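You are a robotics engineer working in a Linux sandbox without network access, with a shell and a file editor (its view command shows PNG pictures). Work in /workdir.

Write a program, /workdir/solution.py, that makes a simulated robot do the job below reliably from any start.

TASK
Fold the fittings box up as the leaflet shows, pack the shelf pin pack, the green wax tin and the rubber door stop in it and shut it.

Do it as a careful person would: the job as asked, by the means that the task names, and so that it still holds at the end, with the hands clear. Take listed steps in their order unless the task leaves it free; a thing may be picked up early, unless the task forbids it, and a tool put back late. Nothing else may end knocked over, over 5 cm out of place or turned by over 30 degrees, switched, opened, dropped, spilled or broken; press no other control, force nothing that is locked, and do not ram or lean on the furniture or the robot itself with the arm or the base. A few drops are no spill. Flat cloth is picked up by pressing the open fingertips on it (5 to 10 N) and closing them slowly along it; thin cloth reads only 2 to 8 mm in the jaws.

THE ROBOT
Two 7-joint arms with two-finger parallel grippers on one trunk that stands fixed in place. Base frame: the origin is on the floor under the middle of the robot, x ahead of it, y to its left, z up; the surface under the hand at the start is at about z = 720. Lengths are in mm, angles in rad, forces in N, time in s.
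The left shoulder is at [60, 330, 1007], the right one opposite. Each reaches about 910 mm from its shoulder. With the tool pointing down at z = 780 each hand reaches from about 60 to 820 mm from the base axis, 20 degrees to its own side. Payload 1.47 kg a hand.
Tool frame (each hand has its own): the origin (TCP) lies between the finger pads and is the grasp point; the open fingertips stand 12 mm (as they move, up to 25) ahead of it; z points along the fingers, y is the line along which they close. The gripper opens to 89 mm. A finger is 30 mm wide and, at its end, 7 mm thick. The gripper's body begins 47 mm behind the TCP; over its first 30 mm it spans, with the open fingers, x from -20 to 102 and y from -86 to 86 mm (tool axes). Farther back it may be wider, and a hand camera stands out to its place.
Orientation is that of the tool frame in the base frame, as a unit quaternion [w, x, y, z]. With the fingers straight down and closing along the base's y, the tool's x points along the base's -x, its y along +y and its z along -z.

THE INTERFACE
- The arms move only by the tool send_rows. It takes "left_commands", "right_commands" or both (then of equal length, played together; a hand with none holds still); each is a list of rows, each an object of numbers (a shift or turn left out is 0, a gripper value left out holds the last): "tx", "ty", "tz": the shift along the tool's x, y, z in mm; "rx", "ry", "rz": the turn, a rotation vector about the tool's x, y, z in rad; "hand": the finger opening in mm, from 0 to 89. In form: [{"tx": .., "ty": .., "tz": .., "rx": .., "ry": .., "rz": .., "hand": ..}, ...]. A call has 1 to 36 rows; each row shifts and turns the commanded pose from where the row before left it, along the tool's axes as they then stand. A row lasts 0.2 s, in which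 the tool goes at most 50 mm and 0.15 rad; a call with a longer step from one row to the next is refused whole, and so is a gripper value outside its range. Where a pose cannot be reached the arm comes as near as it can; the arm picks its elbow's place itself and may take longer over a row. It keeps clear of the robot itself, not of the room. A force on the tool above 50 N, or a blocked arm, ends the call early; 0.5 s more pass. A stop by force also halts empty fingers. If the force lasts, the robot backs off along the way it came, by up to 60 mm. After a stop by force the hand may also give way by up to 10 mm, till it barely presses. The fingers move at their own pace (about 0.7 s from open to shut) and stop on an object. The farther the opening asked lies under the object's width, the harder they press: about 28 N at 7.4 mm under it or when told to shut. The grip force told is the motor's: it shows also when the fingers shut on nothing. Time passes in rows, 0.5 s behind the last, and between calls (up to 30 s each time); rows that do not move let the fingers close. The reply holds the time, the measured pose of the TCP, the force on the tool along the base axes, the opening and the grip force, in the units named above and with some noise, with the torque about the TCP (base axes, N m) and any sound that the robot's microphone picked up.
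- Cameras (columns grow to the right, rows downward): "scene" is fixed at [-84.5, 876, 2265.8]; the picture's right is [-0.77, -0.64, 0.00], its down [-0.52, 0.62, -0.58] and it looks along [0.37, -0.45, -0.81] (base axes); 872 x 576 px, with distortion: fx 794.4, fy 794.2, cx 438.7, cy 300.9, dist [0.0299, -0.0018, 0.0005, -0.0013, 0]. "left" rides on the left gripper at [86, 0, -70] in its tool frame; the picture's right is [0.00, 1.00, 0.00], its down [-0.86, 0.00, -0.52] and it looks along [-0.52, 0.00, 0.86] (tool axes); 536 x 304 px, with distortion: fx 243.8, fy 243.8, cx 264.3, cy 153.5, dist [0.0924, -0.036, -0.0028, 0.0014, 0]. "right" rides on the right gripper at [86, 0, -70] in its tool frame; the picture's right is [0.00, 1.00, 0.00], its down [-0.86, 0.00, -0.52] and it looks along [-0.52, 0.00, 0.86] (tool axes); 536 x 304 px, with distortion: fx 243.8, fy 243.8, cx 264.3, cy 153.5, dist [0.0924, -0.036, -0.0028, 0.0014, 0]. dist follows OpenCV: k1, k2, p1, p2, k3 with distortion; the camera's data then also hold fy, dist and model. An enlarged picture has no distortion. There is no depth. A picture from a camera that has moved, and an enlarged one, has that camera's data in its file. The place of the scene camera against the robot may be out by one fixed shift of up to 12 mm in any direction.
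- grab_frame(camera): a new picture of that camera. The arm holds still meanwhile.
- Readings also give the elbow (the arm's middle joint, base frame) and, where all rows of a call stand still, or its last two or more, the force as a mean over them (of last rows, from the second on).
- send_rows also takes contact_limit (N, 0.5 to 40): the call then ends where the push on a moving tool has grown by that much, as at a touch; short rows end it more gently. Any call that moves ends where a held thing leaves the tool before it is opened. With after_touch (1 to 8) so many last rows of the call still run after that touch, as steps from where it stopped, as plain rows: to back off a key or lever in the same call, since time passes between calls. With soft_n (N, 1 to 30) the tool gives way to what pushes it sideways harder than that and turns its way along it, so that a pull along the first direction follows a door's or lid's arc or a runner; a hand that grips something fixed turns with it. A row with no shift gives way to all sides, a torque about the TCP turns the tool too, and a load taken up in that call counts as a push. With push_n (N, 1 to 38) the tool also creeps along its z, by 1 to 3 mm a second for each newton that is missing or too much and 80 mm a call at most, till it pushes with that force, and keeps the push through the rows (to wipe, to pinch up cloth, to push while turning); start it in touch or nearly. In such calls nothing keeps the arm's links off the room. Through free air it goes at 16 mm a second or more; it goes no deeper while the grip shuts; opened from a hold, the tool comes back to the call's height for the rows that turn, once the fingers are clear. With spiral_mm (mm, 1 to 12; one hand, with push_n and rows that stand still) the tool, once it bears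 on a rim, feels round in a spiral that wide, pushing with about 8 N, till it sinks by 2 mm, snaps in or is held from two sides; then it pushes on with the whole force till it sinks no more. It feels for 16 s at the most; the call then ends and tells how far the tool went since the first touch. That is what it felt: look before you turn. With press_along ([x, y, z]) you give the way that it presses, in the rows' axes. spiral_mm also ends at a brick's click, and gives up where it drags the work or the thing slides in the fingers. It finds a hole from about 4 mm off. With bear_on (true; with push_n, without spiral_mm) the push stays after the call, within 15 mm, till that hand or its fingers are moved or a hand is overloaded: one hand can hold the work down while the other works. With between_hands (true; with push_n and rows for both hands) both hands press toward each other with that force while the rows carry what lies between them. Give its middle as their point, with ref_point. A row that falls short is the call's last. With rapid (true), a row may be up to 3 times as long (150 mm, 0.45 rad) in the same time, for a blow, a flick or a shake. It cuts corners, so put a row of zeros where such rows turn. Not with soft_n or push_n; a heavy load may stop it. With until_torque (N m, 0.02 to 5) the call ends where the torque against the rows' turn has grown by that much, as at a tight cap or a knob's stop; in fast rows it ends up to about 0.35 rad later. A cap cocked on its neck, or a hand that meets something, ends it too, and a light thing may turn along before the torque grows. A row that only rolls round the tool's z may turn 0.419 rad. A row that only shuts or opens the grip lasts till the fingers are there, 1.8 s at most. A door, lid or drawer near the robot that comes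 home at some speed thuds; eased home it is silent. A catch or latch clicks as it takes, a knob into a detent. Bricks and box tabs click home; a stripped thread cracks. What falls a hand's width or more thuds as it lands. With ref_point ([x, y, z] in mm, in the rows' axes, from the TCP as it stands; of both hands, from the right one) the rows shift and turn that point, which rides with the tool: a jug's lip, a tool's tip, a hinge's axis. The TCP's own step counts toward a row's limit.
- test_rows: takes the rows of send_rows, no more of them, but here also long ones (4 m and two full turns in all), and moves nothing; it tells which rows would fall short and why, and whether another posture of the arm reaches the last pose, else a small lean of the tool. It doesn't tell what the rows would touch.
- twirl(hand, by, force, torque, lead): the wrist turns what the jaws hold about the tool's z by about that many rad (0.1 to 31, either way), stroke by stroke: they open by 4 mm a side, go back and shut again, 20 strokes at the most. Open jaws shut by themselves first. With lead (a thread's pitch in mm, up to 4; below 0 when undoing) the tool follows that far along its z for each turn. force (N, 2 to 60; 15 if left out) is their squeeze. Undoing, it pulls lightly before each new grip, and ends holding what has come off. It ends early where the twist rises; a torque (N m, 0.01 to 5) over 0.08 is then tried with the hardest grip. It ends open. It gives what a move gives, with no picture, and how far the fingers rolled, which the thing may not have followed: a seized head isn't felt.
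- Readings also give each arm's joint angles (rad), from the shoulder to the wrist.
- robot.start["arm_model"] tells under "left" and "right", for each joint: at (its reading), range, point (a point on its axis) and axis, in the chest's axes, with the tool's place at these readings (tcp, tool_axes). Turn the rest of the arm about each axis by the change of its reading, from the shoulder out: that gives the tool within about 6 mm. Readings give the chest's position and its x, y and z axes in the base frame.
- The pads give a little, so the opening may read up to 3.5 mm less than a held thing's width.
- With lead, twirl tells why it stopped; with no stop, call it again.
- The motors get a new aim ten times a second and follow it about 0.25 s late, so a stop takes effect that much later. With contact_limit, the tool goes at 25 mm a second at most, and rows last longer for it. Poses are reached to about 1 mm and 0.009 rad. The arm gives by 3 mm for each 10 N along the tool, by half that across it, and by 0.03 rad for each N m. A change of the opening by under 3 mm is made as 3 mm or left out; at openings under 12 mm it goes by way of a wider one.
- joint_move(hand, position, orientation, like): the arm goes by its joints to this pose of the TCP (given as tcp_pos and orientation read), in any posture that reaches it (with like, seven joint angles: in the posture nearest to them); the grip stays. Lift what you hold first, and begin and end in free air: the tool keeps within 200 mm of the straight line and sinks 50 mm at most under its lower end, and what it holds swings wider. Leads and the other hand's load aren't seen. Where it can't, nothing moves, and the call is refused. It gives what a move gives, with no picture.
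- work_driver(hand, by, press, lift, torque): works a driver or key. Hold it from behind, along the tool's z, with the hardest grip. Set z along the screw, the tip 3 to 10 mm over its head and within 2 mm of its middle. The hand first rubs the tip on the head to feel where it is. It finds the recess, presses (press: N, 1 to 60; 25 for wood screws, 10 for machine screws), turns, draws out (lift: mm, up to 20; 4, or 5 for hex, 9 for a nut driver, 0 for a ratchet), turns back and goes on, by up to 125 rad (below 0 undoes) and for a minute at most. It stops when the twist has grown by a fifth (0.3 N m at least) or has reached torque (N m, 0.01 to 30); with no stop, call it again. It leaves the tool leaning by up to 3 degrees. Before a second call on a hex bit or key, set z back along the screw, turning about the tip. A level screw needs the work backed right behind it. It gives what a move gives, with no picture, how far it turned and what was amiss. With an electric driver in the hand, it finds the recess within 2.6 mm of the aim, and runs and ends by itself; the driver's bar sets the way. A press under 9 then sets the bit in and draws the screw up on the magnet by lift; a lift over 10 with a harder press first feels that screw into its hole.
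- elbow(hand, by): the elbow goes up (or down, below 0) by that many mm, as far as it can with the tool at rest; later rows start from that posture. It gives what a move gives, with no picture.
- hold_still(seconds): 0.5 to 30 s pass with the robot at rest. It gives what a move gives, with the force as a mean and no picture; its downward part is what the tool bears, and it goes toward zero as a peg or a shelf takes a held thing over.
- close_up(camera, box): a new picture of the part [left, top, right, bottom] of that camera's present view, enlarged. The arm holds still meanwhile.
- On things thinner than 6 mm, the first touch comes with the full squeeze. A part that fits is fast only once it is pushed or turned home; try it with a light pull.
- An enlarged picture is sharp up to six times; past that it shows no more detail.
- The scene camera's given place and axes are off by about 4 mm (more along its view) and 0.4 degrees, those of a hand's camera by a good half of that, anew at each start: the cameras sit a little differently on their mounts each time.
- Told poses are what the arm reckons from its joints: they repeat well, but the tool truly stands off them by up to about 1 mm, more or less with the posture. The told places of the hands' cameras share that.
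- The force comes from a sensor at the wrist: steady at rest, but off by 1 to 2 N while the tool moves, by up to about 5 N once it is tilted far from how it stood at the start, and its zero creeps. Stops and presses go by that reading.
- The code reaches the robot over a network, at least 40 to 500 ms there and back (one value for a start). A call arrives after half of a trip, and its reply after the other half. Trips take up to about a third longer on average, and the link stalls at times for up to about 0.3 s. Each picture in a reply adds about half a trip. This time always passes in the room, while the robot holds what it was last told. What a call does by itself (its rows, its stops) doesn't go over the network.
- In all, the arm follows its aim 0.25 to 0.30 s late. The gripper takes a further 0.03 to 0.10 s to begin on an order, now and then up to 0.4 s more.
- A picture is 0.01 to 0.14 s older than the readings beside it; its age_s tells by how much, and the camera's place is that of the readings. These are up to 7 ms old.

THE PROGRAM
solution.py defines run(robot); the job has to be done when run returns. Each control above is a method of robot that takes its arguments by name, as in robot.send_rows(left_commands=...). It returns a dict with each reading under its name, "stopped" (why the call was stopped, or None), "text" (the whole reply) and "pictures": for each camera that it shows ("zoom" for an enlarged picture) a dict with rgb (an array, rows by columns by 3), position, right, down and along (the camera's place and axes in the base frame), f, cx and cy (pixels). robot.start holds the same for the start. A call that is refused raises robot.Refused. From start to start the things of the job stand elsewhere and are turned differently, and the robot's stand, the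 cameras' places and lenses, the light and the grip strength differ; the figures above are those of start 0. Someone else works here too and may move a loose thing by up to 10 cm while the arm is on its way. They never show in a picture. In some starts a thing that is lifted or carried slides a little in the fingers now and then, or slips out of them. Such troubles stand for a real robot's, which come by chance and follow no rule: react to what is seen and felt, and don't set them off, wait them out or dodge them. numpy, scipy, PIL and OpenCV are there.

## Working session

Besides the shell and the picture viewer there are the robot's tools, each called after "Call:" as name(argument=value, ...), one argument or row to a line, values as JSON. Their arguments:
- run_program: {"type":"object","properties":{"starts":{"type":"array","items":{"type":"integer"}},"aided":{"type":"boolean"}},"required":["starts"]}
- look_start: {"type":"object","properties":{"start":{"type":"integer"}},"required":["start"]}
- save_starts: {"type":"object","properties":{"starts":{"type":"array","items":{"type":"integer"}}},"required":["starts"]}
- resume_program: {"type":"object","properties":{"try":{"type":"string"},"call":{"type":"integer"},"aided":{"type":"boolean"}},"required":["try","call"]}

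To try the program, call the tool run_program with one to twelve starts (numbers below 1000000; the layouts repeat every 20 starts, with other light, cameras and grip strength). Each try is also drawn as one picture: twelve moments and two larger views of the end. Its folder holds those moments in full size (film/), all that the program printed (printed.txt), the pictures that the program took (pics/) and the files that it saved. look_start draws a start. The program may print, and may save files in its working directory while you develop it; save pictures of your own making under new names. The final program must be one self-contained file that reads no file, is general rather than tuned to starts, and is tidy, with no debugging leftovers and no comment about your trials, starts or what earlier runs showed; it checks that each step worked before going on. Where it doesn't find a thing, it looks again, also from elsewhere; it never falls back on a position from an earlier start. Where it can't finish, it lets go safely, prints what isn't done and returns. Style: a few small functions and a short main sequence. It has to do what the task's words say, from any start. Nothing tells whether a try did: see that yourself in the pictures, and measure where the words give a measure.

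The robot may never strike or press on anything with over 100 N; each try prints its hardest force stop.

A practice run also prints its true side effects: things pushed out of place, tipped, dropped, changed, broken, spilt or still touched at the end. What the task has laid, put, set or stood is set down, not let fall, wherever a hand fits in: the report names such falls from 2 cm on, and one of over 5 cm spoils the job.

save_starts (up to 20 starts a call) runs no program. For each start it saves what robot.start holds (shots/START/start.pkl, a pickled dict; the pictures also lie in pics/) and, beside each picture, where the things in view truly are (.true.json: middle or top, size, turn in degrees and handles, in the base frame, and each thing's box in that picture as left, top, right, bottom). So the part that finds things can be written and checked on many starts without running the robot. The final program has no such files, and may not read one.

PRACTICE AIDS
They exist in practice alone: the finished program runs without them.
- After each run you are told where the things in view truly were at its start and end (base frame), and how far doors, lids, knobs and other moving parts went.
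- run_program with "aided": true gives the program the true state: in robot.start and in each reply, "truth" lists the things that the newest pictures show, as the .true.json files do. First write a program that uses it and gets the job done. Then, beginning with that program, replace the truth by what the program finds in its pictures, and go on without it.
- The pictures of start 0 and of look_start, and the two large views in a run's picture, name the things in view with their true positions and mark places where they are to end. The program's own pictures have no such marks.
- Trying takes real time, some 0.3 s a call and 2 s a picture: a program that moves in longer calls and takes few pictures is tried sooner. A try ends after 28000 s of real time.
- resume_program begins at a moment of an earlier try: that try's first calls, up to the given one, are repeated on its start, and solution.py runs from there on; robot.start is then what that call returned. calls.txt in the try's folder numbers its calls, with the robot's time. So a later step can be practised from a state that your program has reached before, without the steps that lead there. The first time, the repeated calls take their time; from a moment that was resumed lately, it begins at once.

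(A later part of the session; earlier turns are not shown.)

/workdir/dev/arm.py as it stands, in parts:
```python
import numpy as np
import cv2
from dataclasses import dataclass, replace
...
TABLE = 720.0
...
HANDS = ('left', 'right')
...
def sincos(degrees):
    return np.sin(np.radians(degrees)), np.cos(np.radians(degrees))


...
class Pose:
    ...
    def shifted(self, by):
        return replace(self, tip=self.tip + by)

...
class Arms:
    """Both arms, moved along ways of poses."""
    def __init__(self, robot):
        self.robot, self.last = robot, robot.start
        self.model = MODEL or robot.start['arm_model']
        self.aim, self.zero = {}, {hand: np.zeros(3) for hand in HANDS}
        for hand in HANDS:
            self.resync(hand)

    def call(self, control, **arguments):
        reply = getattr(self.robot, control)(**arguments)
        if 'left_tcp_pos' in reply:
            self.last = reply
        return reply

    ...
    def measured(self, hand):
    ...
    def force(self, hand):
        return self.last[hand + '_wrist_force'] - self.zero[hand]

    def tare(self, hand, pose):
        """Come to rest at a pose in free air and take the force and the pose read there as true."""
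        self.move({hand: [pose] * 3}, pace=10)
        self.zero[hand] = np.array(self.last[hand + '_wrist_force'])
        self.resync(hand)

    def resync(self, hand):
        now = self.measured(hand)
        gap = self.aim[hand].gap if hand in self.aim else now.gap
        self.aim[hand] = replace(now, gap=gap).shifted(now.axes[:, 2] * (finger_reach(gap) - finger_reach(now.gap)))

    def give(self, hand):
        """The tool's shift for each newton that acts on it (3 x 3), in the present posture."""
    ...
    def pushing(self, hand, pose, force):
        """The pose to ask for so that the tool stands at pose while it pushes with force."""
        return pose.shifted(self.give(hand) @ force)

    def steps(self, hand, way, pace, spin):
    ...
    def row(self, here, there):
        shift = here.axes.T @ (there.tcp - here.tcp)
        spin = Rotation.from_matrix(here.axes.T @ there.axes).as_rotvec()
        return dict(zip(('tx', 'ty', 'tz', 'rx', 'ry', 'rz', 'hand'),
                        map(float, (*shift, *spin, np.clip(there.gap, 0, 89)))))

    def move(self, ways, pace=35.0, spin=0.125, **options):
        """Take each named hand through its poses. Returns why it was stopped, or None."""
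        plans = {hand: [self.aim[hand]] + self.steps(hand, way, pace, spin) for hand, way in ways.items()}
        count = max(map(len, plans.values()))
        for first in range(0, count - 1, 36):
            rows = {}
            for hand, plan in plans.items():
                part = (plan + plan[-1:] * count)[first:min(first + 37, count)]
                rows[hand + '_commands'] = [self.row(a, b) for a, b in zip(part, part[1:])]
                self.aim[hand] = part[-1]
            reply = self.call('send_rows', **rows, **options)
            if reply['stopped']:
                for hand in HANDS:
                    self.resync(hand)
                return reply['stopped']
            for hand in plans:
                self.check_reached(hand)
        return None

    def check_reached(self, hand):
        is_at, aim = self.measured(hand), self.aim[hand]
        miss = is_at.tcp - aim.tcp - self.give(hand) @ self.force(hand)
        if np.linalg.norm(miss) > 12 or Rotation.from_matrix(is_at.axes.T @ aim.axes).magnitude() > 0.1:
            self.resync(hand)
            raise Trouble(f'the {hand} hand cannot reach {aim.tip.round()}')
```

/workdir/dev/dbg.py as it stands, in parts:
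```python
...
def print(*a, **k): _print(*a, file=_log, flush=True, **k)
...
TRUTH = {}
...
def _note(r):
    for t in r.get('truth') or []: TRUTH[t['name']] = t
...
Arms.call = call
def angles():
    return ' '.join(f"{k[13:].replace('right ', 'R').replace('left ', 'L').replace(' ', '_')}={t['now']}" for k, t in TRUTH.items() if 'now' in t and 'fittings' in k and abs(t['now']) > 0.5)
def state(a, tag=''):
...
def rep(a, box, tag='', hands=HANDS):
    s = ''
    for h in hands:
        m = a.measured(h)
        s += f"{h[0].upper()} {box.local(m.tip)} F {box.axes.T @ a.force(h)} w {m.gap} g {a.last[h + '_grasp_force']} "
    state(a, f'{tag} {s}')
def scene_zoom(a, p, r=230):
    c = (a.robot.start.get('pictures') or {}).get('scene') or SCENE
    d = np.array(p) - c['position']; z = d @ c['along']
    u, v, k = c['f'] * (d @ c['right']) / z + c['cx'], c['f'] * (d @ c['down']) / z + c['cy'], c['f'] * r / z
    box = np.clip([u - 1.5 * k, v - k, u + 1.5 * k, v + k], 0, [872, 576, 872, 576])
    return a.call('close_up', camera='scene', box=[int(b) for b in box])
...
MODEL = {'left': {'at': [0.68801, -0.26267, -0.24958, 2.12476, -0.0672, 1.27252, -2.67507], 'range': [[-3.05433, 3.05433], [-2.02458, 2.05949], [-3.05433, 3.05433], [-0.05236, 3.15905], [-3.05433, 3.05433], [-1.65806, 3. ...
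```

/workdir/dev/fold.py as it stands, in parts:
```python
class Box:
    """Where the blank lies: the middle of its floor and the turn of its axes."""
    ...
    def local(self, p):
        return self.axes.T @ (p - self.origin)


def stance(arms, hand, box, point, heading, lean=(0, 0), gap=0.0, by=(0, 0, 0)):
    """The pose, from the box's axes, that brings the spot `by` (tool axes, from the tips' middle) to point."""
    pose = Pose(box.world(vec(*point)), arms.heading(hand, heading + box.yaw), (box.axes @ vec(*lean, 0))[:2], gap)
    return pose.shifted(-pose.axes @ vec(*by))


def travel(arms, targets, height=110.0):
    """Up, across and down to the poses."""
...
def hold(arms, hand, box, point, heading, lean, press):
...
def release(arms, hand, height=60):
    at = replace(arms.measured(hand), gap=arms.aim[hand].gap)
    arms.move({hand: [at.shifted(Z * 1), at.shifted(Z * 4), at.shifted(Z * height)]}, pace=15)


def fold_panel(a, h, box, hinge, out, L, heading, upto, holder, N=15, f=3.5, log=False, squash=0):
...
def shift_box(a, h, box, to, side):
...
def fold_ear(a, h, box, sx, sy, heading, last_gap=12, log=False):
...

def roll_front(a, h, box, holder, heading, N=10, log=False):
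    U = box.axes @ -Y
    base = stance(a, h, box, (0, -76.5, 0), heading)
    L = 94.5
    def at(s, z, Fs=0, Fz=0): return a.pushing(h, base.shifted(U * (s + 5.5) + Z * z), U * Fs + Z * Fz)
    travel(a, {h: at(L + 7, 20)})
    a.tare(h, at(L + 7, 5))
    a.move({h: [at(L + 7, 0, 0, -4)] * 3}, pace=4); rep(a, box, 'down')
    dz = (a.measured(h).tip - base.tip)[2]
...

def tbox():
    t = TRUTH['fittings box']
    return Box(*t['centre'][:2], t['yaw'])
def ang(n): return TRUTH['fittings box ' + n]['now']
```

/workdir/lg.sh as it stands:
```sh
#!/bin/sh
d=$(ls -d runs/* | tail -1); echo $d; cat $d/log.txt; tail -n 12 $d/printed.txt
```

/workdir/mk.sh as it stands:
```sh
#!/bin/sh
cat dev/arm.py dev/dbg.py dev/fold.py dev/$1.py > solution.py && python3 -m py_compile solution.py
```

```bash
cd /workdir && python3 - <<'EOF'
s = open('dev/fold.py').read()
i = s.index('def roll_front'); j = s.index('def tbox')
new = '''def roll_front(a, h, box, holder, heading, N=14, log=False):
    U = box.axes @ -Y
    L = 94.5
    off = np.zeros(3)
    def at(s, z, lean=0, Fs=0, Fz=0):
        sl, cl = sincos(lean)
        p = stance(a, h, box, (0, -76.5 - s - 5.5 * cl, z - 5.5 * sl), heading, (0, -lean)).shifted(off)
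        return a.pushing(h, p, U * Fs + Z * Fz)
    travel(a, {h: at(L + 7, 20)})
    a.tare(h, at(L + 7, 5))
    a.move({h: [at(L + 7, 0, 0, 0, -4)] * 3}, pace=4); rep(a, box, 'down')
    dz = a.measured(h).tip[2] - TABLE
    off[2] = dz
    held = a.aim[holder]
    a.move({h: [at(L, 0, 0, -3, -3)]}, pace=2)
    a.move({h: [at(L, 0, 0, -N, -2)] * 3, holder: [a.pushing(holder, held, U * N * 0.5)]}, pace=2); rep(a, box, 'press')
    for _ in range(3):
        lack = N - U @ a.force(h)
        if lack < 1.5: break
        off -= U * (U @ a.give(h) @ U) * lack
        a.move({h: [at(L, 0, 0, -N, -2)] * 3}, pace=2); rep(a, box, 'press')
    slack = -(box.local(a.measured(h).tip - off)[1] + 76.5) - L - 5.5
    def way(t):
        s, c = sincos(t)
        lean = np.interp(t, [6, 30], [0, 25])
        sl, cl = sincos(lean)
        lag = np.interp(t, [15, 30, 60], [3, 8, 14])
        n = np.clip((55 - t) / 25, 0, 1)
        r = L - np.interp(t, [0, 12, 25], [0, 0.5, 2])
        ft = 3 * min(1, t / 20)
        e = (r * c + 1.5 * s, 1.5 + r * s + np.interp(t, [15, 60], [1.5, -1]))
        return at(e[0] - lag * sl + slack * (1 - n * c), e[1] - lag * cl - slack * n * s, lean, -N * n * c - ft * s, -N * n * s + ft * c)
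    def leaned(y, z, lean, gap, push=0):
        """The inner edge of the inner finger's tip at (y, z)."""
        s, c = sincos(lean)
        p = stance(a, h, box, (0, y - gap / 2 * c, z + dz - gap / 2 * s), heading, (0, -lean), gap)
        return a.pushing(h, p, -U * push)
    def over(b):
        sh, ch = sincos(b / 2); s, c = sincos(b)
        y, z = -76.5 + 6.8 * sh + 32 * s - 1.5 * c, 46.5 + 6.8 * ch + 32 * c + 1.5 * s
        if b < 90:
            k = np.clip(1 - b / 60, 0, 1)
            return leaned(y - 5 * k, z - 3 * k, 33, 45, 3)
        zo = np.interp(b, [90, 120, 150, 180], [28, 22, 17, 14.5])
        return leaned(y, z, np.degrees(np.arctan2(z - zo, y + 78)), np.hypot(z - zo, y + 78), np.interp(b, [90, 150], [3, 7]))
    path = [(t, way(t)) for t in (5, 10, 15, 20, 25, 30, 37, 45, 55, 65, 75)] + [(f'b{b}', over(b)) for b in (0, 20, 40, 60, 75, 90, 105, 120, 135, 150, 160, 170, 180)]
    for t, p in path:
        a.move({h: [p] * 2, **({holder: [held]} if t == 45 else {})}, pace=4, spin=0.06); rep(a, box, t, [h])
        if t in ('b0', 'b90', 'b135', 'b180'): scene_zoom(a, box.origin, 160)
    a.move({h: [replace(p, gap=0)] * 5}); rep(a, box, 'squeeze', [h])
    return held


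'''
open('dev/fold.py','w').write(s[:i]+new+s[j:])
s = open('dev/dbg.py').read()
s = s.replace("""def angles():
    return ' '.join(f"{k[13:].replace('right ', 'R').replace('left ', 'L').replace(' ', '_')}={t['now']}" for k, t in TRUTH.items() if 'now' in t and 'fittings' in k and abs(t['now']) > 0.5)""",
"""SHOWN = {}
def angles():
    out = []
    for k, t in sorted(TRUTH.items()):
        if 'now' in t and 'fittings' in k and abs(t['now'] - SHOWN.get(k, 0)) > 0.5:
            SHOWN[k] = t['now']
            out.append(f"{k[13:].replace('right ', 'R').replace('left ', 'L').replace(' ', '_')}={t['now']}")
    return ' '.join(out)""")
open('dev/dbg.py','w').write(s)
EOF
cat > dev/e10.py <<'EOF'
def run(robot):
    a = Arms(robot); _note(robot.start)
    box = Box(538, -134.7, -156.6)
    scene_zoom(a, box.origin)
    hold(a, 'left', box, (-25, -55), 0, (0, -25), 36); rep(a, box, 'hold')
    fold_panel(a, 'right', box, (101.5, 20), (1, 0), 45.5, 90, 170, 'left', squash=32)
    release(a, 'left', 120); rep(a, box, 'released')
    to = Box(515, -170, 180)
    shift_box(a, 'right', tbox(), to, ang('right side'))
    box = tbox()
    travel(a, {'right': stance(a, 'right', box, (-155, 30, 110), 90)})
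    hold(a, 'left', box, (25, -55), 0, (0, -25), 36); rep(a, box, 'hold')
    fold_panel(a, 'right', box, (-101.5, 20), (-1, 0), 45.5, 90, 170, 'left', squash=32)
    release(a, 'left', 120); rep(a, box, 'released')
    print('EARS')
    assert ang('left side') > 60
    box = tbox()
    hold(a, 'left', box, (0, -152), 0, (0, -25), 36); rep(a, box, 'hold')
    fold_ear(a, 'right', box, -1, -1, 90)
    fold_ear(a, 'right', box, -1, 1, 90)
    fold_ear(a, 'right', box, 1, 1, 90)
    fold_ear(a, 'right', box, 1, -1, 90)
    release(a, 'left', 120); rep(a, box, 'released')
    travel(a, {'left': stance(a, 'left', box, (0, -180, 110), 0), 'right': stance(a, 'right', box, (0, 80, 110), 0, (0, 25))})
    scene_zoom(a, box.origin)
    box = tbox()
    hold(a, 'right', box, (0, 45), 0, (0, 25), 36); rep(a, box, 'hold')
    roll_front(a, 'left', box, 'right', 0)
    scene_zoom(a, box.origin)
EOF
./mk.sh e10
```

```text
(no output)
```

Call:
run_program(
  starts=[1],
  aided=true,
)

```text
start 1: the program ran to its end; ended at 248 s after 108 calls; force stops 0; side effects: fb box is still touched; picture: runs/024_start1/film.png
truly, at the start (base frame, mm): fittings box middle [538.0, -135.0, 722.0], turned -157.0 degrees; shelf pin pack middle [634.0, 244.0, 733.0], turned 9.0 degrees; fittings box inside top [539.0, -136.0, 723.0], turned -157.0 degrees; green wax tin middle [458.0, 93.0, 732.0], turned -17.0 degrees; rubber door stop middle [559.0, 119.0, 735.0], turned -4.0 degrees; fittings box right side middle [424.0, -184.0, 722.0], turned to -0.0 degrees (shut 90.0, open 0.0); fittings box inner wall middle [478.0, 3.0, 722.0], turned to 0.0 degrees (shut 90.0, open 0.0); watch cushion middle [433.0, 370.0, 737.0], turned -90.0 degrees; fittings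 box right front ear middle [384.0, -91.0, 722.0], turned to -0.0 degrees (shut 90.0, open 0.0); fittings box right back ear middle [464.0, -275.0, 722.0], turned to 0.0 degrees (shut 90.0, open 0.0); watch cushion middle [513.0, 370.0, 737.0], turned -90.0 degrees; fittings box wall top middle [488.0, -20.0, 722.0], turned to 0.0 degrees (shut 90.0, open 0.0); fittings box front wall middle [498.0, -44.0, 722.0], turned to -0.0 degrees (shut 90.0, open 0.0); fittings box back wall middle [577.0, -226.0, 722.0], turned to -0.1 degrees (shut 90.0, open 0.0); watch cushion middle [593.0, 370.0, 737.0], turned -90.0 degrees; fittings box left front ear middle [611.0, 8.0, 722.0], turned to -0.0 degrees (shut 90.0, open 0.0)
truly, at the end (base frame, mm): fittings box middle [518.0, -176.0, 721.0], turned -180.0 degrees; shelf pin pack middle [634.0, 244.0, 733.0], turned 9.0 degrees; fittings box inside top [518.0, -177.0, 723.0], turned -180.0 degrees; green wax tin middle [458.0, 93.0, 732.0], turned -17.0 degrees; rubber door stop middle [559.0, 119.0, 735.0], turned -4.0 degrees; fittings box back wall middle [518.0, -275.0, 721.0], turned to 0.0 degrees (shut 90.0, open 0.0); fittings box front wall middle [517.0, -76.0, 722.0], turned to 0.7 degrees (shut 90.0, open 0.0); fittings box wall top middle [517.0, -51.0, 723.0], turned to 15.6 degrees (shut 90.0, open 0.0); fittings box right front ear middle [443.0, -102.0, 745.0], turned to 87.6 degrees (shut 90.0, open 0.0); fittings box left front ear middle [592.0, -103.0, 746.0], turned to 91.5 degrees (shut 90.0, open 0.0); fittings box right back ear middle [441.0, -252.0, 745.0], turned to 83.5 degrees (shut 90.0, open 0.0); fittings box left back ear middle [596.0, -248.0, 746.0], turned to 90.0 degrees (shut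 90.0, open 0.0); fittings box inner wall middle [517.0, -26.0, 731.0], turned to 1.7 degrees (shut 90.0, open 0.0); fittings box right side middle [415.0, -176.0, 744.0], turned to 87.1 degrees (shut 90.0, open 0.0); fittings box left side middle [621.0, -175.0, 744.0], turned to 85.9 degrees (shut 90.0, open 0.0); fittings box lid middle [519.0, -369.0, 721.0], turned to -0.0 degrees (shut 90.0, open 0.0)
truly, parts that move: fittings box right side turns from 90 (shut) to 0 (open) degrees: -0 at the start, -0 to 161.6 on the way, 87.1 at the end; fittings box inner wall turns from 90 (shut) to 0 (open) degrees: 0 at the start, 0 to 16.1 on the way, 1.7 at the end; fittings box right front ear turns from 90 (shut) to 0 (open) degrees: -0 at the start, -78.9 to 167.7 on the way, 87.6 at the end; fittings box right back ear turns from 90 (shut) to 0 (open) degrees: 0 at the start, -78.9 to 169.8 on the way, 83.5 at the end; fittings box wall top turns from 90 (shut) to 0 (open) degrees: 0 at the start, -0.3 to 40.1 on the way, 15.6 at the end; fittings box front wall turns from 90 (shut) to 0 (open) degrees: -0 at the start, -1 to 5.3 on the way, 0.7 at the end; fittings box back wall turns from 90 (shut) to 0 (open) degrees: -0.1 at the start, -0.2 to 0.2 on the way, 0 at the end; fittings box left front ear turns from 90 (shut) to 0 (open) degrees: -0 at the start, -78.9 to 170.4 on the way, 91.5 at the end
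```

```bash
cd /workdir && ./lg.sh | cut -c1-260 | sed 's/^\([a-z0-9 ]*\) L \[[^R]*R /\1 R /' | grep -v '^press\|^down\|^hold'
```

```text
runs/024_start1
45 R [141.5  20.1  28.3] F [12.8  1.2  4.7] w 0.0 g 21.7  [14] t 31.8 box [538.0, -135.0, 721.0] -156.0 0 | Rside=38.8
170 R [71.3 20.  15.8] F [ 7.9  0.3 14.4] w 0.0 g 22.0  [15] t 37.8 box [538.0, -135.0, 721.0] -156.0 0 | Rback_ear=-72.0 Rfront_ear=-72.1 Rside=159.5
squash R [70.5 20.  14.5] F [ 8.3 -0.1 30.4] w 0.0 g 21.5  [16] t 39.7 box [539.0, -135.0, 721.0] -156.0 0 | Rback_ear=-78.9 Rfront_ear=-78.9 Rside=161.6
off R [134.1  19.2  66.5] F [-0.2 -0.   0. ] w 0.0 g 22.3  [17] t 44.0 box [539.0, -135.0, 721.0] -156.0 0 | Rback_ear=-40.5 Rfront_ear=-40.4 Rside=89.4
released R [133.7  19.2  66.2] F [-0.1 -0.2  0. ] w 0.0 g 21.4  [18] t 47.0 box [539.0, -135.0, 722.0] -156.0 0 | 
pinched R [101.3  19.7  20.3] F [2.1 0.7 6.1] w 2.8 g 25.0  [21] t 53.4 box [539.0, -134.0, 722.0] -156.0 0 | 
moved R [101.8  20.4  20.1] F [0.5 1.1 4.5] w 2.8 g 24.5  [22] t 56.5 box [516.0, -169.0, 722.0] -180.0 0 | 
let go R [101.9  20.4  81.3] F [-0.   0.2 -0.1] w 24.8 g 0.0  [23] t 59.2 box [516.0, -169.0, 722.0] -180.0 0 | 
45 R [-138.    21.5   31.2] F [-12.7   1.    5.4] w 0.0 g 22.5  [37] t 86.2 box [514.0, -170.0, 721.0] 180.0 0 | Lside=40.7
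170 R [-74.9  20.   22.5] F [-1.6  1.5 19.5] w 0.0 g 22.2  [38] t 92.1 box [514.0, -170.0, 721.0] 180.0 0 | Lback_ear=-25.5 Lfront_ear=-25.5 Lside=146.2
squash R [-71.4  19.8  14.7] F [-1.7  0.5 20.6] w 0.0 g 22.5  [39] t 93.8 box [514.0, -170.0, 721.0] 180.0 0 | Lback_ear=-76.3 Lfront_ear=-76.3 Lside=160.4
squash R [-70.9  20.   14.2] F [ 0.2  0.9 31.1] w 0.0 g 22.8  [40] t 95.5 box [514.0, -170.0, 721.0] 180.0 0 | Lback_ear=-78.9 Lfront_ear=-78.9 Lside=161.4
off R [-132.    20.7   67.4] F [-0.1  0.1  0.2] w 0.0 g 22.9  [41] t 100.0 box [514.0, -170.0, 721.0] 180.0 0 | Lback_ear=-40.9 Lfront_ear=-40.9 Lside=88.6
released R [-132.5   20.4   66.6] F [-0.2  0.   0.1] w 0.0 g 22.6  [42] t 102.9 box [514.0, -170.0, 722.0] 180.0 0 | 
EARS
pinch R [-96.7 -43.6  14.5] F [-1.1 -0.7  0.6] w 11.5 g 0.4  [50] t 122.5 box [514.0, -170.0, 722.0] 179.0 0 | front_wall=-1.0 Lfront_ear=170.4 Lside=92.5
off R [-101.3  -95.5   73.7] F [-0.3 -0.4  0. ] w 58.4 g 0.1  [51] t 127.6 box [512.0, -171.0, 722.0] 179.0 0 | front_wall=-0.1 Lfront_ear=91.7 Lside=88.4
pinch R [-95.5  43.8  14.4] F [-0.3  0.1 -0.3] w 9.4 g 0.8  [54] t 138.9 box [512.0, -171.0, 722.0] 179.0 0 | Lback_ear=172.0 Lside=90.6
off R [-99.7  95.5  74.7] F [ 0.   0.  -0.2] w 57.0 g 0.0  [55] t 143.3 box [512.0, -171.0, 722.0] 179.0 0 | Lback_ear=90.1 Lside=85.9
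STOP stopped in row 28 (right hand): the held thing left the tool; the commanded pose is now the measured one
pinch R [96.4 44.3 14. ] F [ 0.2  0.9 -0.1] w 10.8 g 0.2  [58] t 155.8 box [516.0, -170.0, 722.0] 180.0 0 | Rback_ear=169.8 Rside=91.2
off R [101.2  95.7  74.3] F [-0.1 -0.1 -0.3] w 57.0 g 0.0  [59] t 160.9 box [501.0, -176.0, 722.0] 175.0 0 | Rback_ear=83.5 Rside=82.4
pinch R [ 95.1 -44.5  14.1] F [-0.2  0.4  0.4] w 11.5 g 0.4  [62] t 172.2 box [517.0, -176.0, 722.0] -180.0 0 | Rfront_ear=167.7 Rside=88.9
off R [ 99.6 -95.2  75.1] F [-0.   0.2 -0.2] w 57.0 g 0.1  [63] t 176.5 box [517.0, -176.0, 722.0] -180.0 0 | Rfront_ear=87.6 Rside=87.1
released R [ 99.6 -95.2  74.9] F [-0.1  0.1 -0.1] w 57.0 g 0.0  [64] t 179.2 box [517.0, -176.0, 722.0] -180.0 0 | 
5 L [  -0.5 -176.5    7.1] F [ -0.8 -11.7   0.3] w 0.0 g 22.8  [79] t 210.8 box [517.0, -176.0, 721.0] -180.0 0 | front_wall=1.7 inner_wall=2.6 wall_top=2.8
10 L [  -0.7 -174.6   14.8] F [ -0.2 -11.9   1.2] w 0.0 g 22.9  [80] t 212.1 box [517.0, -176.0, 721.0] -180.0 0 | front_wall=3.4 inner_wall=5.8 wall_top=6.1
15 L [  -0.9 -171.7   22.7] F [  0.8 -12.2   2.1] w 0.0 g 22.6  [81] t 213.3 box [517.0, -176.0, 721.0] -180.0 0 | front_wall=5.3 inner_wall=9.3 wall_top=9.9
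20 L [  -0.8 -168.4   27.5] F [ -0.3 -13.2   3.2] w 0.0 g 23.1  [82] t 214.7 box [517.0, -176.0, 721.0] -180.0 0 | inner_wall=13.1 wall_top=13.7
25 L [  -1.2 -161.3   34.3] F [ -0.1 -10.3   4.1] w 0.0 g 22.7  [83] t 215.9 box [517.0, -176.0, 721.0] -180.0 0 | front_wall=1.5 inner_wall=16.0 wall_top=29.0
30 L [  -0.8 -154.6   39.3] F [-1.5 -7.2  3.7] w 0.0 g 22.7  [84] t 217.2 box [517.0, -176.0, 721.0] -180.0 0 | front_wall=0.4 wall_top=40.1
37 L [   2.  -145.6   45.3] F [ 0.3  0.1 -0.1] w 0.0 g 23.1  [85] t 218.7 box [518.0, -176.0, 721.0] -180.0 0 | inner_wall=1.7 wall_top=15.7
45 L [   1.  -138.9   53.9] F [ 0.2 -0.1 -0.1] w 0.0 g 22.9  [86] t 220.2 box [518.0, -176.0, 721.0] -180.0 0 | 
55 L [  -0.2 -128.6   63.9] F [ 0.1 -0.  -0.3] w 0.0 g 22.6  [87] t 222.1 box [518.0, -176.0, 721.0] -180.0 0 | 
65 L [  -0.2 -114.3   70.7] F [ 0.3 -0.  -0.2] w 0.0 g 22.9  [88] t 223.8 box [518.0, -176.0, 721.0] -180.0 0 | 
75 L [ -0.4 -98.8  75.8] F [ 0.2 -0.  -0.2] w 0.0 g 22.6  [89] t 225.4 box [518.0, -176.0, 721.0] -180.0 0 | 
b0 L [  0.4 -99.8  70.3] F [ 0.2 -0.2 -0.2] w 44.8 g 0.0  [90] t 226.9 box [518.0, -176.0, 721.0] -180.0 0 | 
b20 L [ -0.1 -85.8  69.8] F [ 0.1 -0.4 -0.3] w 44.8 g 0.1  [92] t 228.9 box [518.0, -176.0, 721.0] -180.0 0 | 
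b40 L [ -0.  -72.7  64.9] F [ 0.1 -0.2 -0.1] w 44.8 g 0.0  [93] t 230.6 box [518.0, -176.0, 721.0] -180.0 0 | 
b60 L [  0.1 -62.7  57.7] F [-0.1  0.1 -0.1] w 44.8 g 0.1  [94] t 232.3 box [518.0, -176.0, 721.0] -180.0 0 | 
b75 L [  0.1 -58.4  49.5] F [ 0.2 -0.3 -0.2] w 44.8 g 0.0  [95] t 233.8 box [518.0, -176.0, 721.0] -180.0 0 | 
b90 L [  0.2 -56.8  40.2] F [ 0.3 -0.3 -0.2] w 44.8 g 0.0  [96] t 235.4 box [518.0, -176.0, 721.0] -180.0 0 | 
b105 L [  0.7 -56.1  35. ] F [ 0.2 -0.1  0. ] w 42.0 g 0.0  [98] t 237.0 box [518.0, -176.0, 721.0] -180.0 0 | 
b120 L [  0.6 -56.2  28.9] F [ 0.2 -0.2 -0.2] w 38.1 g 0.1  [99] t 238.3 box [518.0, -176.0, 721.0] -180.0 0 | 
b135 L [  1.  -58.   24.1] F [ 0.2  0.3 -0.3] w 31.8 g 0.1  [100] t 239.6 box [518.0, -176.0, 721.0] -180.0 0 | 
b150 L [  0.9 -61.   19.9] F [ 0.1 -0.  -0.3] w 25.9 g 0.2  [102] t 241.4 box [518.0, -176.0, 721.0] -180.0 0 | 
b160 L [  0.4 -63.   18.2] F [ 0.1 -0.1 -0.1] w 20.3 g 0.1  [103] t 242.7 box [518.0, -176.0, 721.0] -180.0 0 | 
b170 L [  0.8 -65.4  16.9] F [ 0.3  0.1 -0.2] w 14.7 g 0.0  [104] t 243.9 box [518.0, -176.0, 721.0] -180.0 0 | 
b180 L [  1.2 -68.3  15.1] F [ 0.1 -0.1 -0.1] w 10.1 g 0.0  [105] t 245.1 box [518.0, -176.0, 721.0] -180.0 0 | 
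squeeze L [  0.8 -68.2  15.5] F [ 0.3 -0.  -0.1] w 0.0 g 22.3  [107] t 247.2 box [518.0, -176.0, 721.0] -180.0 0 | 
```

```bash
cd /workdir && python3 - <<'EOF'
s = open('dev/fold.py').read()
i = s.index('def roll_front'); j = s.index('def tbox')
new = '''def raise_front(a, h, box, holder, heading, N=13, log=False):
    U = box.axes @ -Y
    L, gap = 94.5, 85
    off = np.zeros(3)
    def at(s, z, lean=8, Fs=0, Fz=0):
        sl, cl = sincos(lean)
        p = stance(a, h, box, (0, -76.5 - s + gap / 2 * cl, z + gap / 2 * sl), heading, (0, -lean), gap).shifted(off)
        return a.pushing(h, p, U * Fs + Z * Fz)
    travel(a, {h: at(L + 7, 20)})
    a.tare(h, at(L + 7, 5))
    a.move({h: [at(L + 7, 0.8, 8, 0, -4)] * 3}, pace=4); rep(a, box, 'down')
    off[2] = (a.measured(h).tip - at(L + 7, 0.8).tip)[2]
    held = a.aim[holder]
    a.move({h: [at(L, 0.8, 8, -3, -3)]}, pace=2)
    a.move({h: [at(L, 0.8, 8, -N, -2)] * 3, holder: [a.pushing(holder, held, U * N * 0.5)]}, pace=2); rep(a, box, 'press')
    for _ in range(3):
        lack = N - U @ a.force(h)
        if lack < 1.5: break
        off -= U * (U @ a.give(h) @ U) * lack
        a.move({h: [at(L, 0.8, 8, -N, -2)] * 3}, pace=2); rep(a, box, 'press')
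    slack = U @ (a.measured(h).tip - at(L, 0.8).tip)
    print('slack', slack, off)
    def way(t):
        s, c = sincos(t)
        lean = np.interp(t, [2, 14], [8, 35])
        sl, cl = sincos(lean)
        lag = np.interp(t, [8, 14, 50], [2.2, 4, 22])
        n = np.interp(t, [5, 14, 30], [1, 0.5, 0])
        r = L - np.interp(t, [0, 12, 25], [0, 0.5, 1.5])
        ft = 3 * min(1, t / 20)
        if t <= 55: e = (r * c + 1.5 * s - lag * sl, 1.5 + r * s + np.interp(t, [10, 30], [1.5, -1]) - lag * cl)
        else: e = (71 * c + 1.5 * s, 1.5 + 71 * s - 1.5 * c)
        return at(e[0] + slack * (1 - n * c), e[1] - slack * n * s, lean, -N * n * c - ft * s, -N * n * s + ft * c)
    for t in (3, 6, 10, 14, 18, 24, 30, 37, 45, 55, 65, 75, 85, 92):
        a.move({h: [way(t)] * 2, **({holder: [held]} if t == 24 else {})}, pace=4, spin=0.06); rep(a, box, t, [h])
    scene_zoom(a, box.origin, 160)
    a.move({h: [way(t) for t in (80, 70, 60, 50, 45)] + [at(90, 40, 35), at(150, 40, 35)]}, pace=10); rep(a, box, 'off', [h])
    return off[2]


def roll_front(a, h, box, heading, dz):
    U = box.axes @ -Y
    def leaned(y, z, lean, gap, push=0):
        """The inner edge of the inner finger's tip at (y, z)."""
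        s, c = sincos(lean)
        p = stance(a, h, box, (0, y - gap / 2 * c, z + dz - gap / 2 * s), heading, (0, -lean), gap)
        return a.pushing(h, p, -U * push)
    def over(b):
        sh, ch = sincos(b / 2); s, c = sincos(b)
        y, z = -76.5 + 6.8 * sh + 32 * s - 1.5 * c, 46.5 + 6.8 * ch + 32 * c + 1.5 * s
        if b < 90:
            k = np.clip(1 - b / 60, 0, 1)
            return leaned(y - 5 * k, z - 3 * k, 33, 45, 3)
        zo = np.interp(b, [90, 120, 150, 180], [28, 22, 17, 14.5])
        return leaned(y, z, np.degrees(np.arctan2(z - zo, y + 78)), np.hypot(z - zo, y + 78), np.interp(b, [90, 150], [3, 7]))
    def rising(t):
        s, c = sincos(t)
        return leaned(-76.5 - 82 * c - 6.5 * s, 1.5 + 82 * s - 6.5 * c, 33, 45)
    a.move({h: [leaned(-175, 95, 33, 45), leaned(-175, 45, 33, 45)]}, pace=15)
    path = [(t, rising(t)) for t in (40, 55, 70, 80)] + [(f'b{b}', over(b)) for b in (0, 20, 40, 60, 75, 90, 105, 120, 135, 150, 160, 170, 180)]
    for t, p in path:
        a.move({h: [p] * 2}, pace=4, spin=0.06); rep(a, box, t, [h])
        if t in ('b0', 'b90', 'b135', 'b180'): scene_zoom(a, box.origin, 160)
    a.move({h: [replace(p, gap=0)] * 5}); rep(a, box, 'squeeze', [h])


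'''
open('dev/fold.py','w').write(s[:i]+new+s[j:])

s = open('dev/arm.py').read()
i = s.index("        plans = {hand: [self.aim[hand]]"); j = s.index('    def check_reached')
new = '''        plans = {hand: self.steps(hand, way, pace, spin) for hand, way in ways.items()}
        while any(plans.values()):
            count = min(36, max(map(len, plans.values())))
            parts = {hand: (plan + [plan[-1] if plan else self.aim[hand]] * count)[:count] for hand, plan in plans.items()}
            rows = {hand + '_commands': [self.row(*pair) for pair in zip([self.aim[hand]] + part, part)]
                    for hand, part in parts.items()}
            stopped = self.call('send_rows', **rows, **options)['stopped']
            if stopped and 'left the tool' in stopped and not self.carrying:
                count = int(re.search(r'row (\\d+)', stopped).group(1))
                self.recover({hand: part[count - 1] for hand, part in parts.items()})
            elif stopped:
                for hand in HANDS:
                    self.resync(hand)
                return stopped
            else:
                for hand, part in parts.items():
                    self.aim[hand] = part[-1]
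                    self.check_reached(hand)
            plans = {hand: plan[count:] for hand, plan in plans.items()}
        return None

    def recover(self, poses):
        """Card that slides off a finger stops the call and slackens both hands: take up the aims again."""
        self.aim.update(poses)
        aims = dict(self.aim)
        for hand in HANDS:
            self.resync(hand)
        self.move({hand: [pose] for hand, pose in aims.items()}, pace=6)

'''
s = s[:i]+new+s[j:]
s = s.replace("import numpy as np\n", "import re\nimport numpy as np\n", 1).replace("        self.model = MODEL", "        self.carrying = False\n        self.model = MODEL")
open('dev/arm.py','w').write(s)
EOF
cat > dev/e11.py <<'EOF'
def run(robot):
    a = Arms(robot); _note(robot.start)
    box = Box(517, -176, 180)
    scene_zoom(a, box.origin)
    box = tbox()
    hold(a, 'right', box, (0, 45), 0, (0, 25), 36); rep(a, box, 'hold')
    dz = raise_front(a, 'left', box, 'right', 0)
    roll_front(a, 'left', box, 0, dz)
    scene_zoom(a, box.origin)
EOF
./mk.sh e11; sed -n 64,70p runs/024_start1/calls.txt
```

```text
64 179.2 s send_rows
65 187.6 s send_rows
66 191.2 s send_rows
67 191.4 s close_up
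68 193.2 s send_rows
69 194.7 s send_rows
70 196.6 s send_rows
```

Call:
resume_program(
  try="024_start1",
  call=66,
  aided=true,
)

```text
start 1: the program ran to its end; ended at 276 s after 52 calls; force stops 0; side effects: fb box is still touched; fb box inner is still touched; picture: runs/025_start1/film.png
truly, at the start (base frame, mm): fittings box middle [538.0, -135.0, 722.0], turned -157.0 degrees; shelf pin pack middle [634.0, 244.0, 733.0], turned 9.0 degrees; fittings box inside top [539.0, -136.0, 723.0], turned -157.0 degrees; green wax tin middle [458.0, 93.0, 732.0], turned -17.0 degrees; rubber door stop middle [559.0, 119.0, 735.0], turned -4.0 degrees; fittings box right side middle [424.0, -184.0, 722.0], turned to -0.0 degrees (shut 90.0, open 0.0); fittings box inner wall middle [478.0, 3.0, 722.0], turned to 0.0 degrees (shut 90.0, open 0.0); watch cushion middle [433.0, 370.0, 737.0], turned -90.0 degrees; fittings box right front ear middle [384.0, -91.0, 722.0], turned to -0.0 degrees (shut 90.0, open 0.0); fittings box right back ear middle [464.0, -275.0, 722.0], turned to 0.0 degrees (shut 90.0, open 0.0); watch cushion middle [513.0, 370.0, 737.0], turned -90.0 degrees; fittings box wall top middle [488.0, -20.0, 722.0], turned to 0.0 degrees (shut 90.0, open 0.0); fittings box front wall middle [498.0, -44.0, 722.0], turned to -0.0 degrees (shut 90.0, open 0.0); fittings box back wall middle [577.0, -226.0, 722.0], turned to -0.1 degrees (shut 90.0, open 0.0); watch cushion middle [593.0, 370.0, 737.0], turned -90.0 degrees; fittings box left front ear middle [611.0, 8.0, 722.0], turned to -0.0 degrees (shut 90.0, open 0.0)
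truly, at the end (base frame, mm): fittings box middle [518.0, -176.0, 721.0], turned -180.0 degrees; shelf pin pack middle [634.0, 244.0, 733.0], turned 9.0 degrees; fittings box inside top [518.0, -178.0, 723.0], turned -180.0 degrees; green wax tin middle [458.0, 93.0, 732.0], turned -17.0 degrees; rubber door stop middle [559.0, 119.0, 735.0], turned -4.0 degrees; fittings box inner wall middle [517.0, -90.0, 760.0], turned to 6.8 degrees (shut 90.0, open 0.0); fittings box front wall middle [517.0, -82.0, 735.0], turned to 37.2 degrees (shut 90.0, open 0.0); fittings box wall top middle [517.0, -67.0, 750.0], turned to 114.7 degrees (shut 90.0, open 0.0); fittings box back wall middle [518.0, -275.0, 721.0], turned to 0.0 degrees (shut 90.0, open 0.0); fittings box right back ear middle [441.0, -253.0, 745.0], turned to 83.5 degrees (shut 90.0, open 0.0); fittings box left back ear middle [595.0, -249.0, 745.0], turned to 90.0 degrees (shut 90.0, open 0.0); fittings box left front ear middle [597.0, -119.0, 745.0], turned to 126.0 degrees (shut 90.0, open 0.0); fittings box right front ear middle [438.0, -120.0, 745.0], turned to 126.7 degrees (shut 90.0, open 0.0); fittings box right side middle [415.0, -177.0, 744.0], turned to 87.7 degrees (shut 90.0, open 0.0); fittings box left side middle [620.0, -176.0, 744.0], turned to 87.2 degrees (shut 90.0, open 0.0); fittings box lid middle [519.0, -369.0, 721.0], turned to -0.0 degrees (shut 90.0, open 0.0)
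truly, parts that move: fittings box right side turns from 90 (shut) to 0 (open) degrees: -0 at the start, -0 to 161.6 on the way, 87.7 at the end; fittings box inner wall turns from 90 (shut) to 0 (open) degrees: 0 at the start, 0 to 14.9 on the way, 6.8 at the end; fittings box right front ear turns from 90 (shut) to 0 (open) degrees: -0 at the start, -78.9 to 167.7 on the way, 126.7 at the end; fittings box right back ear turns from 90 (shut) to 0 (open) degrees: 0 at the start, -78.9 to 169.8 on the way, 83.5 at the end; fittings box wall top turns from 90 (shut) to 0 (open) degrees: 0 at the start, -0.3 to 114.7 on the way, 114.7 at the end; fittings box front wall turns from 90 (shut) to 0 (open) degrees: -0 at the start, -1 to 42.7 on the way, 37.2 at the end; fittings box back wall turns from 90 (shut) to 0 (open) degrees: -0.1 at the start, -0.2 to 0.2 on the way, 0 at the end; fittings box left front ear turns from 90 (shut) to 0 (open) degrees: -0 at the start, -78.9 to 170.4 on the way, 126 at the end
```

```bash
cd /workdir && ./lg.sh | cut -c1-260
```

```text
runs/025_start1
hold L [   3.  -186.   108.3] F [0.  0.1 0. ] w 0.0 g 22.4 R [ 0.6 44.2  3.6] F [ 0.3  1.8 35.7] w 0.0 g 21.1  [6] t 199.9 box [517.0, -176.0, 721.0] -180.0 0 | Lback_ear=90.0 Lfront_ear=91.6 Lside=85.9 Rback_ear=83.5 Rfront_ear=87.6 Rside=87.1
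down L [   0.6 -135.6    6.8] F [ 1.3 -1.1  4. ] w 85.8 g 2.0 R [ 0.5 44.2  3.6] F [ 0.9  2.1 37.8] w 0.0 g 20.6  [9] t 204.9 box [517.0, -176.0, 721.0] -180.0 0 | 
press L [   0.7 -128.     6.6] F [-1.6 -9.1  0.4] w 86.8 g 5.0 R [ 0.6 44.1  3.7] F [-0.5  5.5 36. ] w 0.0 g 20.0  [11] t 208.5 box [517.0, -176.0, 721.0] -180.0 0 | 
press L [   0.5 -127.4    6.3] F [  0.2 -12.9   1.6] w 87.5 g 7.3 R [ 0.6 44.2  3.7] F [-0.3  5.6 35.9] w 0.0 g 20.5  [12] t 210.0 box [517.0, -176.0, 721.0] -180.0 0 | 
slack 0.9360248871836846 [ 0.  -2.4  0.1]
3 L [   0.5 -127.1   14. ] F [  0.4 -13.    1. ] w 87.5 g 7.0  [13] t 211.3 box [517.0, -176.0, 721.0] -180.0 0 | front_wall=1.2 inner_wall=2.4 wall_top=2.6
6 L [   0.2 -127.4   24.3] F [  0.8 -11.7   1.1] w 87.5 g 7.1  [14] t 212.8 box [517.0, -176.0, 721.0] -180.0 0 | front_wall=2.7 inner_wall=3.9 wall_top=4.1
10 L [   0.3 -129.    36. ] F [ -0.1 -10.    0.9] w 87.1 g 6.0  [15] t 214.5 box [517.0, -176.0, 721.0] -180.0 0 | front_wall=4.4 inner_wall=5.1 wall_top=5.6
14 L [   0.  -130.9   47. ] F [ 1.1 -9.6  1.3] w 87.1 g 5.9  [16] t 216.0 box [517.0, -176.0, 721.0] -180.0 0 | front_wall=6.3 inner_wall=6.5 wall_top=7.1
18 L [  -0.2 -129.3   51.2] F [  1.7 -10.3   1.6] w 87.1 g 6.2  [17] t 217.3 box [517.0, -176.0, 721.0] -180.0 0 | front_wall=7.2 inner_wall=8.1 wall_top=8.8
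24 L [  -0.  -126.    57.5] F [  2.4 -12.    3.1] w 87.5 g 7.5  [18] t 218.6 box [517.0, -176.0, 721.0] -180.0 0 | front_wall=7.9 inner_wall=11.9 wall_top=12.6
30 L [  -0.2 -119.1   65.1] F [  2.3 -10.2   4.2] w 87.5 g 6.8  [19] t 220.4 box [518.0, -176.0, 721.0] -180.0 0 | front_wall=5.2 inner_wall=14.9 wall_top=26.1
37 L [  -0.7 -108.4   71.8] F [ 1.8 -6.8  4. ] w 86.4 g 4.2  [20] t 221.9 box [518.0, -176.0, 721.0] -180.0 0 | front_wall=2.4 wall_top=44.7
45 L [ -0.7 -96.8  78. ] F [ 0.1 -4.5  2.4] w 86.1 g 2.7  [21] t 223.6 box [518.0, -176.0, 721.0] -180.0 0 | front_wall=3.7 inner_wall=13.7 wall_top=59.5
55 L [ -0.8 -82.6  85.4] F [-0.2 -3.3  1. ] w 85.8 g 2.0  [22] t 225.5 box [518.0, -176.0, 721.0] -180.0 0 | front_wall=10.4 inner_wall=12.6 wall_top=69.9
65 L [ -0.6 -72.3  90.7] F [-0.  -3.3 -0.3] w 85.8 g 2.0  [23] t 227.2 box [518.0, -176.0, 721.0] -180.0 0 | front_wall=18.1 inner_wall=11.5 wall_top=73.6
75 L [ -0.7 -60.4  95.1] F [-0.1 -3.4  0. ] w 85.8 g 1.3  [24] t 228.9 box [518.0, -176.0, 721.0] -180.0 0 | front_wall=27.3 wall_top=75.3
85 L [ -0.5 -47.5  98.4] F [-0.4 -3.1  0.6] w 85.8 g 1.6  [25] t 230.6 box [518.0, -176.0, 721.0] -180.0 0 | front_wall=37.6 inner_wall=10.4 wall_top=76.3
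92 L [ -0.2 -39.5  98.4] F [-0.2 -3.1  0.8] w 85.8 g 1.3  [26] t 232.1 box [518.0, -176.0, 721.0] -180.0 0 | front_wall=42.7 wall_top=78.2
off L [  -1.  -188.3   65. ] F [ 0.1 -0.5  0. ] w 84.7 g 0.1  [28] t 237.8 box [518.0, -176.0, 721.0] -180.0 0 | front_wall=18.7 inner_wall=1.4 wall_top=43.2
40 L [  -1.6 -162.    38.1] F [ 0.9 -1.5  0.3] w 44.4 g 0.0  [30] t 242.3 box [518.0, -176.0, 721.0] -180.0 0 | front_wall=19.6 wall_top=45.0
55 L [  -1.5 -147.4   53.6] F [-0.2 -1.3 -0.4] w 44.4 g 0.0  [31] t 244.6 box [518.0, -176.0, 721.0] -180.0 0 | front_wall=29.5 inner_wall=2.1 wall_top=51.2
70 L [  -1.6 -128.7   65.6] F [ 0.3 -0.4  0.1] w 44.8 g 0.1  [32] t 246.7 box [518.0, -176.0, 721.0] -180.0 0 | front_wall=17.3 inner_wall=1.1 wall_top=43.2
80 L [  -1.5 -115.2   70.4] F [-0.2 -0.9 -0.2] w 44.8 g 0.7  [33] t 248.3 box [518.0, -176.0, 721.0] -180.0 0 | front_wall=21.6 wall_top=47.4
b0 L [ -1.2 -99.1  71.6] F [ 0.4 -1.8  1. ] w 44.8 g 0.0  [34] t 250.0 box [518.0, -176.0, 721.0] -180.0 0 | front_wall=24.7 inner_wall=4.1 wall_top=61.8
b20 L [ -1.2 -86.3  71.9] F [-0.6 -2.4  2.5] w 44.8 g 0.6  [36] t 252.0 box [518.0, -176.0, 721.0] -180.0 0 | front_wall=27.7 inner_wall=6.6 wall_top=74.7
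b40 L [ -1.2 -73.5  66.9] F [-0.8 -2.9  2.6] w 44.8 g 0.9  [37] t 253.7 box [518.0, -176.0, 721.0] -180.0 0 | front_wall=29.1 inner_wall=7.8 wall_top=92.6
b60 L [ -1.2 -64.   58.5] F [-0.8 -3.2  2.1] w 45.1 g 0.4  [38] t 255.4 box [518.0, -176.0, 721.0] -180.0 0 | front_wall=30.2 wall_top=111.4
b75 L [ -1.2 -62.4  53.9] F [ 1.6 -9.2  7.9] w 46.5 g 3.2  [39] t 256.9 box [518.0, -176.0, 721.0] -180.0 0 | front_wall=34.9 Lfront_ear=112.3 Lside=87.5 Rfront_ear=112.6 Rside=88.8 wall_top=114.2
b90 L [ -2.2 -59.   43. ] F [-0.5 -4.9  4.2] w 47.2 g 1.4  [40] t 258.4 box [518.0, -176.0, 721.0] -180.0 0 | front_wall=37.6 inner_wall=6.7 Lfront_ear=121.5 Rfront_ear=122.6
b105 L [ -1.6 -58.2  37.3] F [-0.  -5.1  4.5] w 45.1 g 2.0  [42] t 259.9 box [518.0, -176.0, 721.0] -180.0 0 | front_wall=36.7 Lfront_ear=117.1 Rfront_ear=117.8
b120 L [ -1.4 -59.4  31.6] F [-0.8 -5.5  5. ] w 41.3 g 2.3  [43] t 261.2 box [518.0, -176.0, 721.0] -180.0 0 | Lfront_ear=118.1 Rfront_ear=118.8
b135 L [ -1.8 -60.3  26.8] F [-1.  -5.3  4.9] w 36.0 g 2.5  [44] t 263.0 box [518.0, -176.0, 721.0] -180.0 0 | front_wall=37.7 Lfront_ear=123.2 Rfront_ear=124.2
b150 L [ -1.5 -62.9  24.5] F [ 0.4 -6.6  7. ] w 31.5 g 5.1  [46] t 265.1 box [518.0, -176.0, 721.0] -180.0 0 | front_wall=38.5 Lfront_ear=127.3 Rfront_ear=128.5
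b160 L [ -1.5 -64.5  23.8] F [-0.2 -5.2  8.5] w 31.5 g 18.1  [47] t 266.4 box [518.0, -176.0, 721.0] -180.0 0 | Lfront_ear=128.0 Rfront_ear=129.2
b170 L [ -1.5 -66.1  23.6] F [ 0.2 -4.5  9.3] w 31.5 g 18.5  [48] t 267.7 box [518.0, -176.0, 721.0] -180.0 0 | 
b180 L [ -1.8 -67.7  23.6] F [ 1.5 -4.4 11.5] w 31.5 g 18.0  [49] t 268.8 box [518.0, -176.0, 721.0] -180.0 0 | front_wall=37.4 Lfront_ear=123.4 Rfront_ear=124.1 Rside=87.8
squeeze L [ -1.8 -67.6  23.4] F [ 1.7 -4.6 12.4] w 31.5 g 18.3  [51] t 275.6 box [518.0, -176.0, 721.0] -180.0 0 | Lfront_ear=125.9 Rfront_ear=126.6
```

```bash
cd /workdir && python3 - <<'EOF'
s = open('dev/fold.py').read()
s = s.replace("def raise_front(a, h, box, holder, heading, N=13, log=False):", "def raise_front(a, h, box, holder, heading, N=8, log=False):")
s = s.replace("""        lag = np.interp(t, [8, 14, 50], [2.2, 4, 22])
        n = np.interp(t, [5, 14, 30], [1, 0.5, 0])
        r = L - np.interp(t, [0, 12, 25], [0, 0.5, 1.5])
""", """        lag = np.interp(t, [40, 55], [2.2, 4])
        n = np.interp(t, [3, 12, 40, 55], [1, 0.45, 0.45, 0.2])
        r = L - np.interp(t, [0, 20, 40], [0, 0.6, 0.3])
""")
s = s.replace("""        if t <= 55: e = (r * c + 1.5 * s - lag * sl, 1.5 + r * s + np.interp(t, [10, 30], [1.5, -1]) - lag * cl)
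        else: e = (71 * c + 1.5 * s, 1.5 + 71 * s - 1.5 * c)
""", """        if t <= 55: e = (r * c - 1.5 * s - lag * sl, 1.5 + r * s + 1.5 * c - lag * cl)
        else:
            r = np.interp(t, [55, 75], [90, 75])
            e = (r * c + 1.5 * s, 1.5 + r * s - 1.5 * c)
""")
open('dev/fold.py','w').write(s)
EOF
./mk.sh e11; ls runs | tail -2
```

```text
024_start1
025_start1
```

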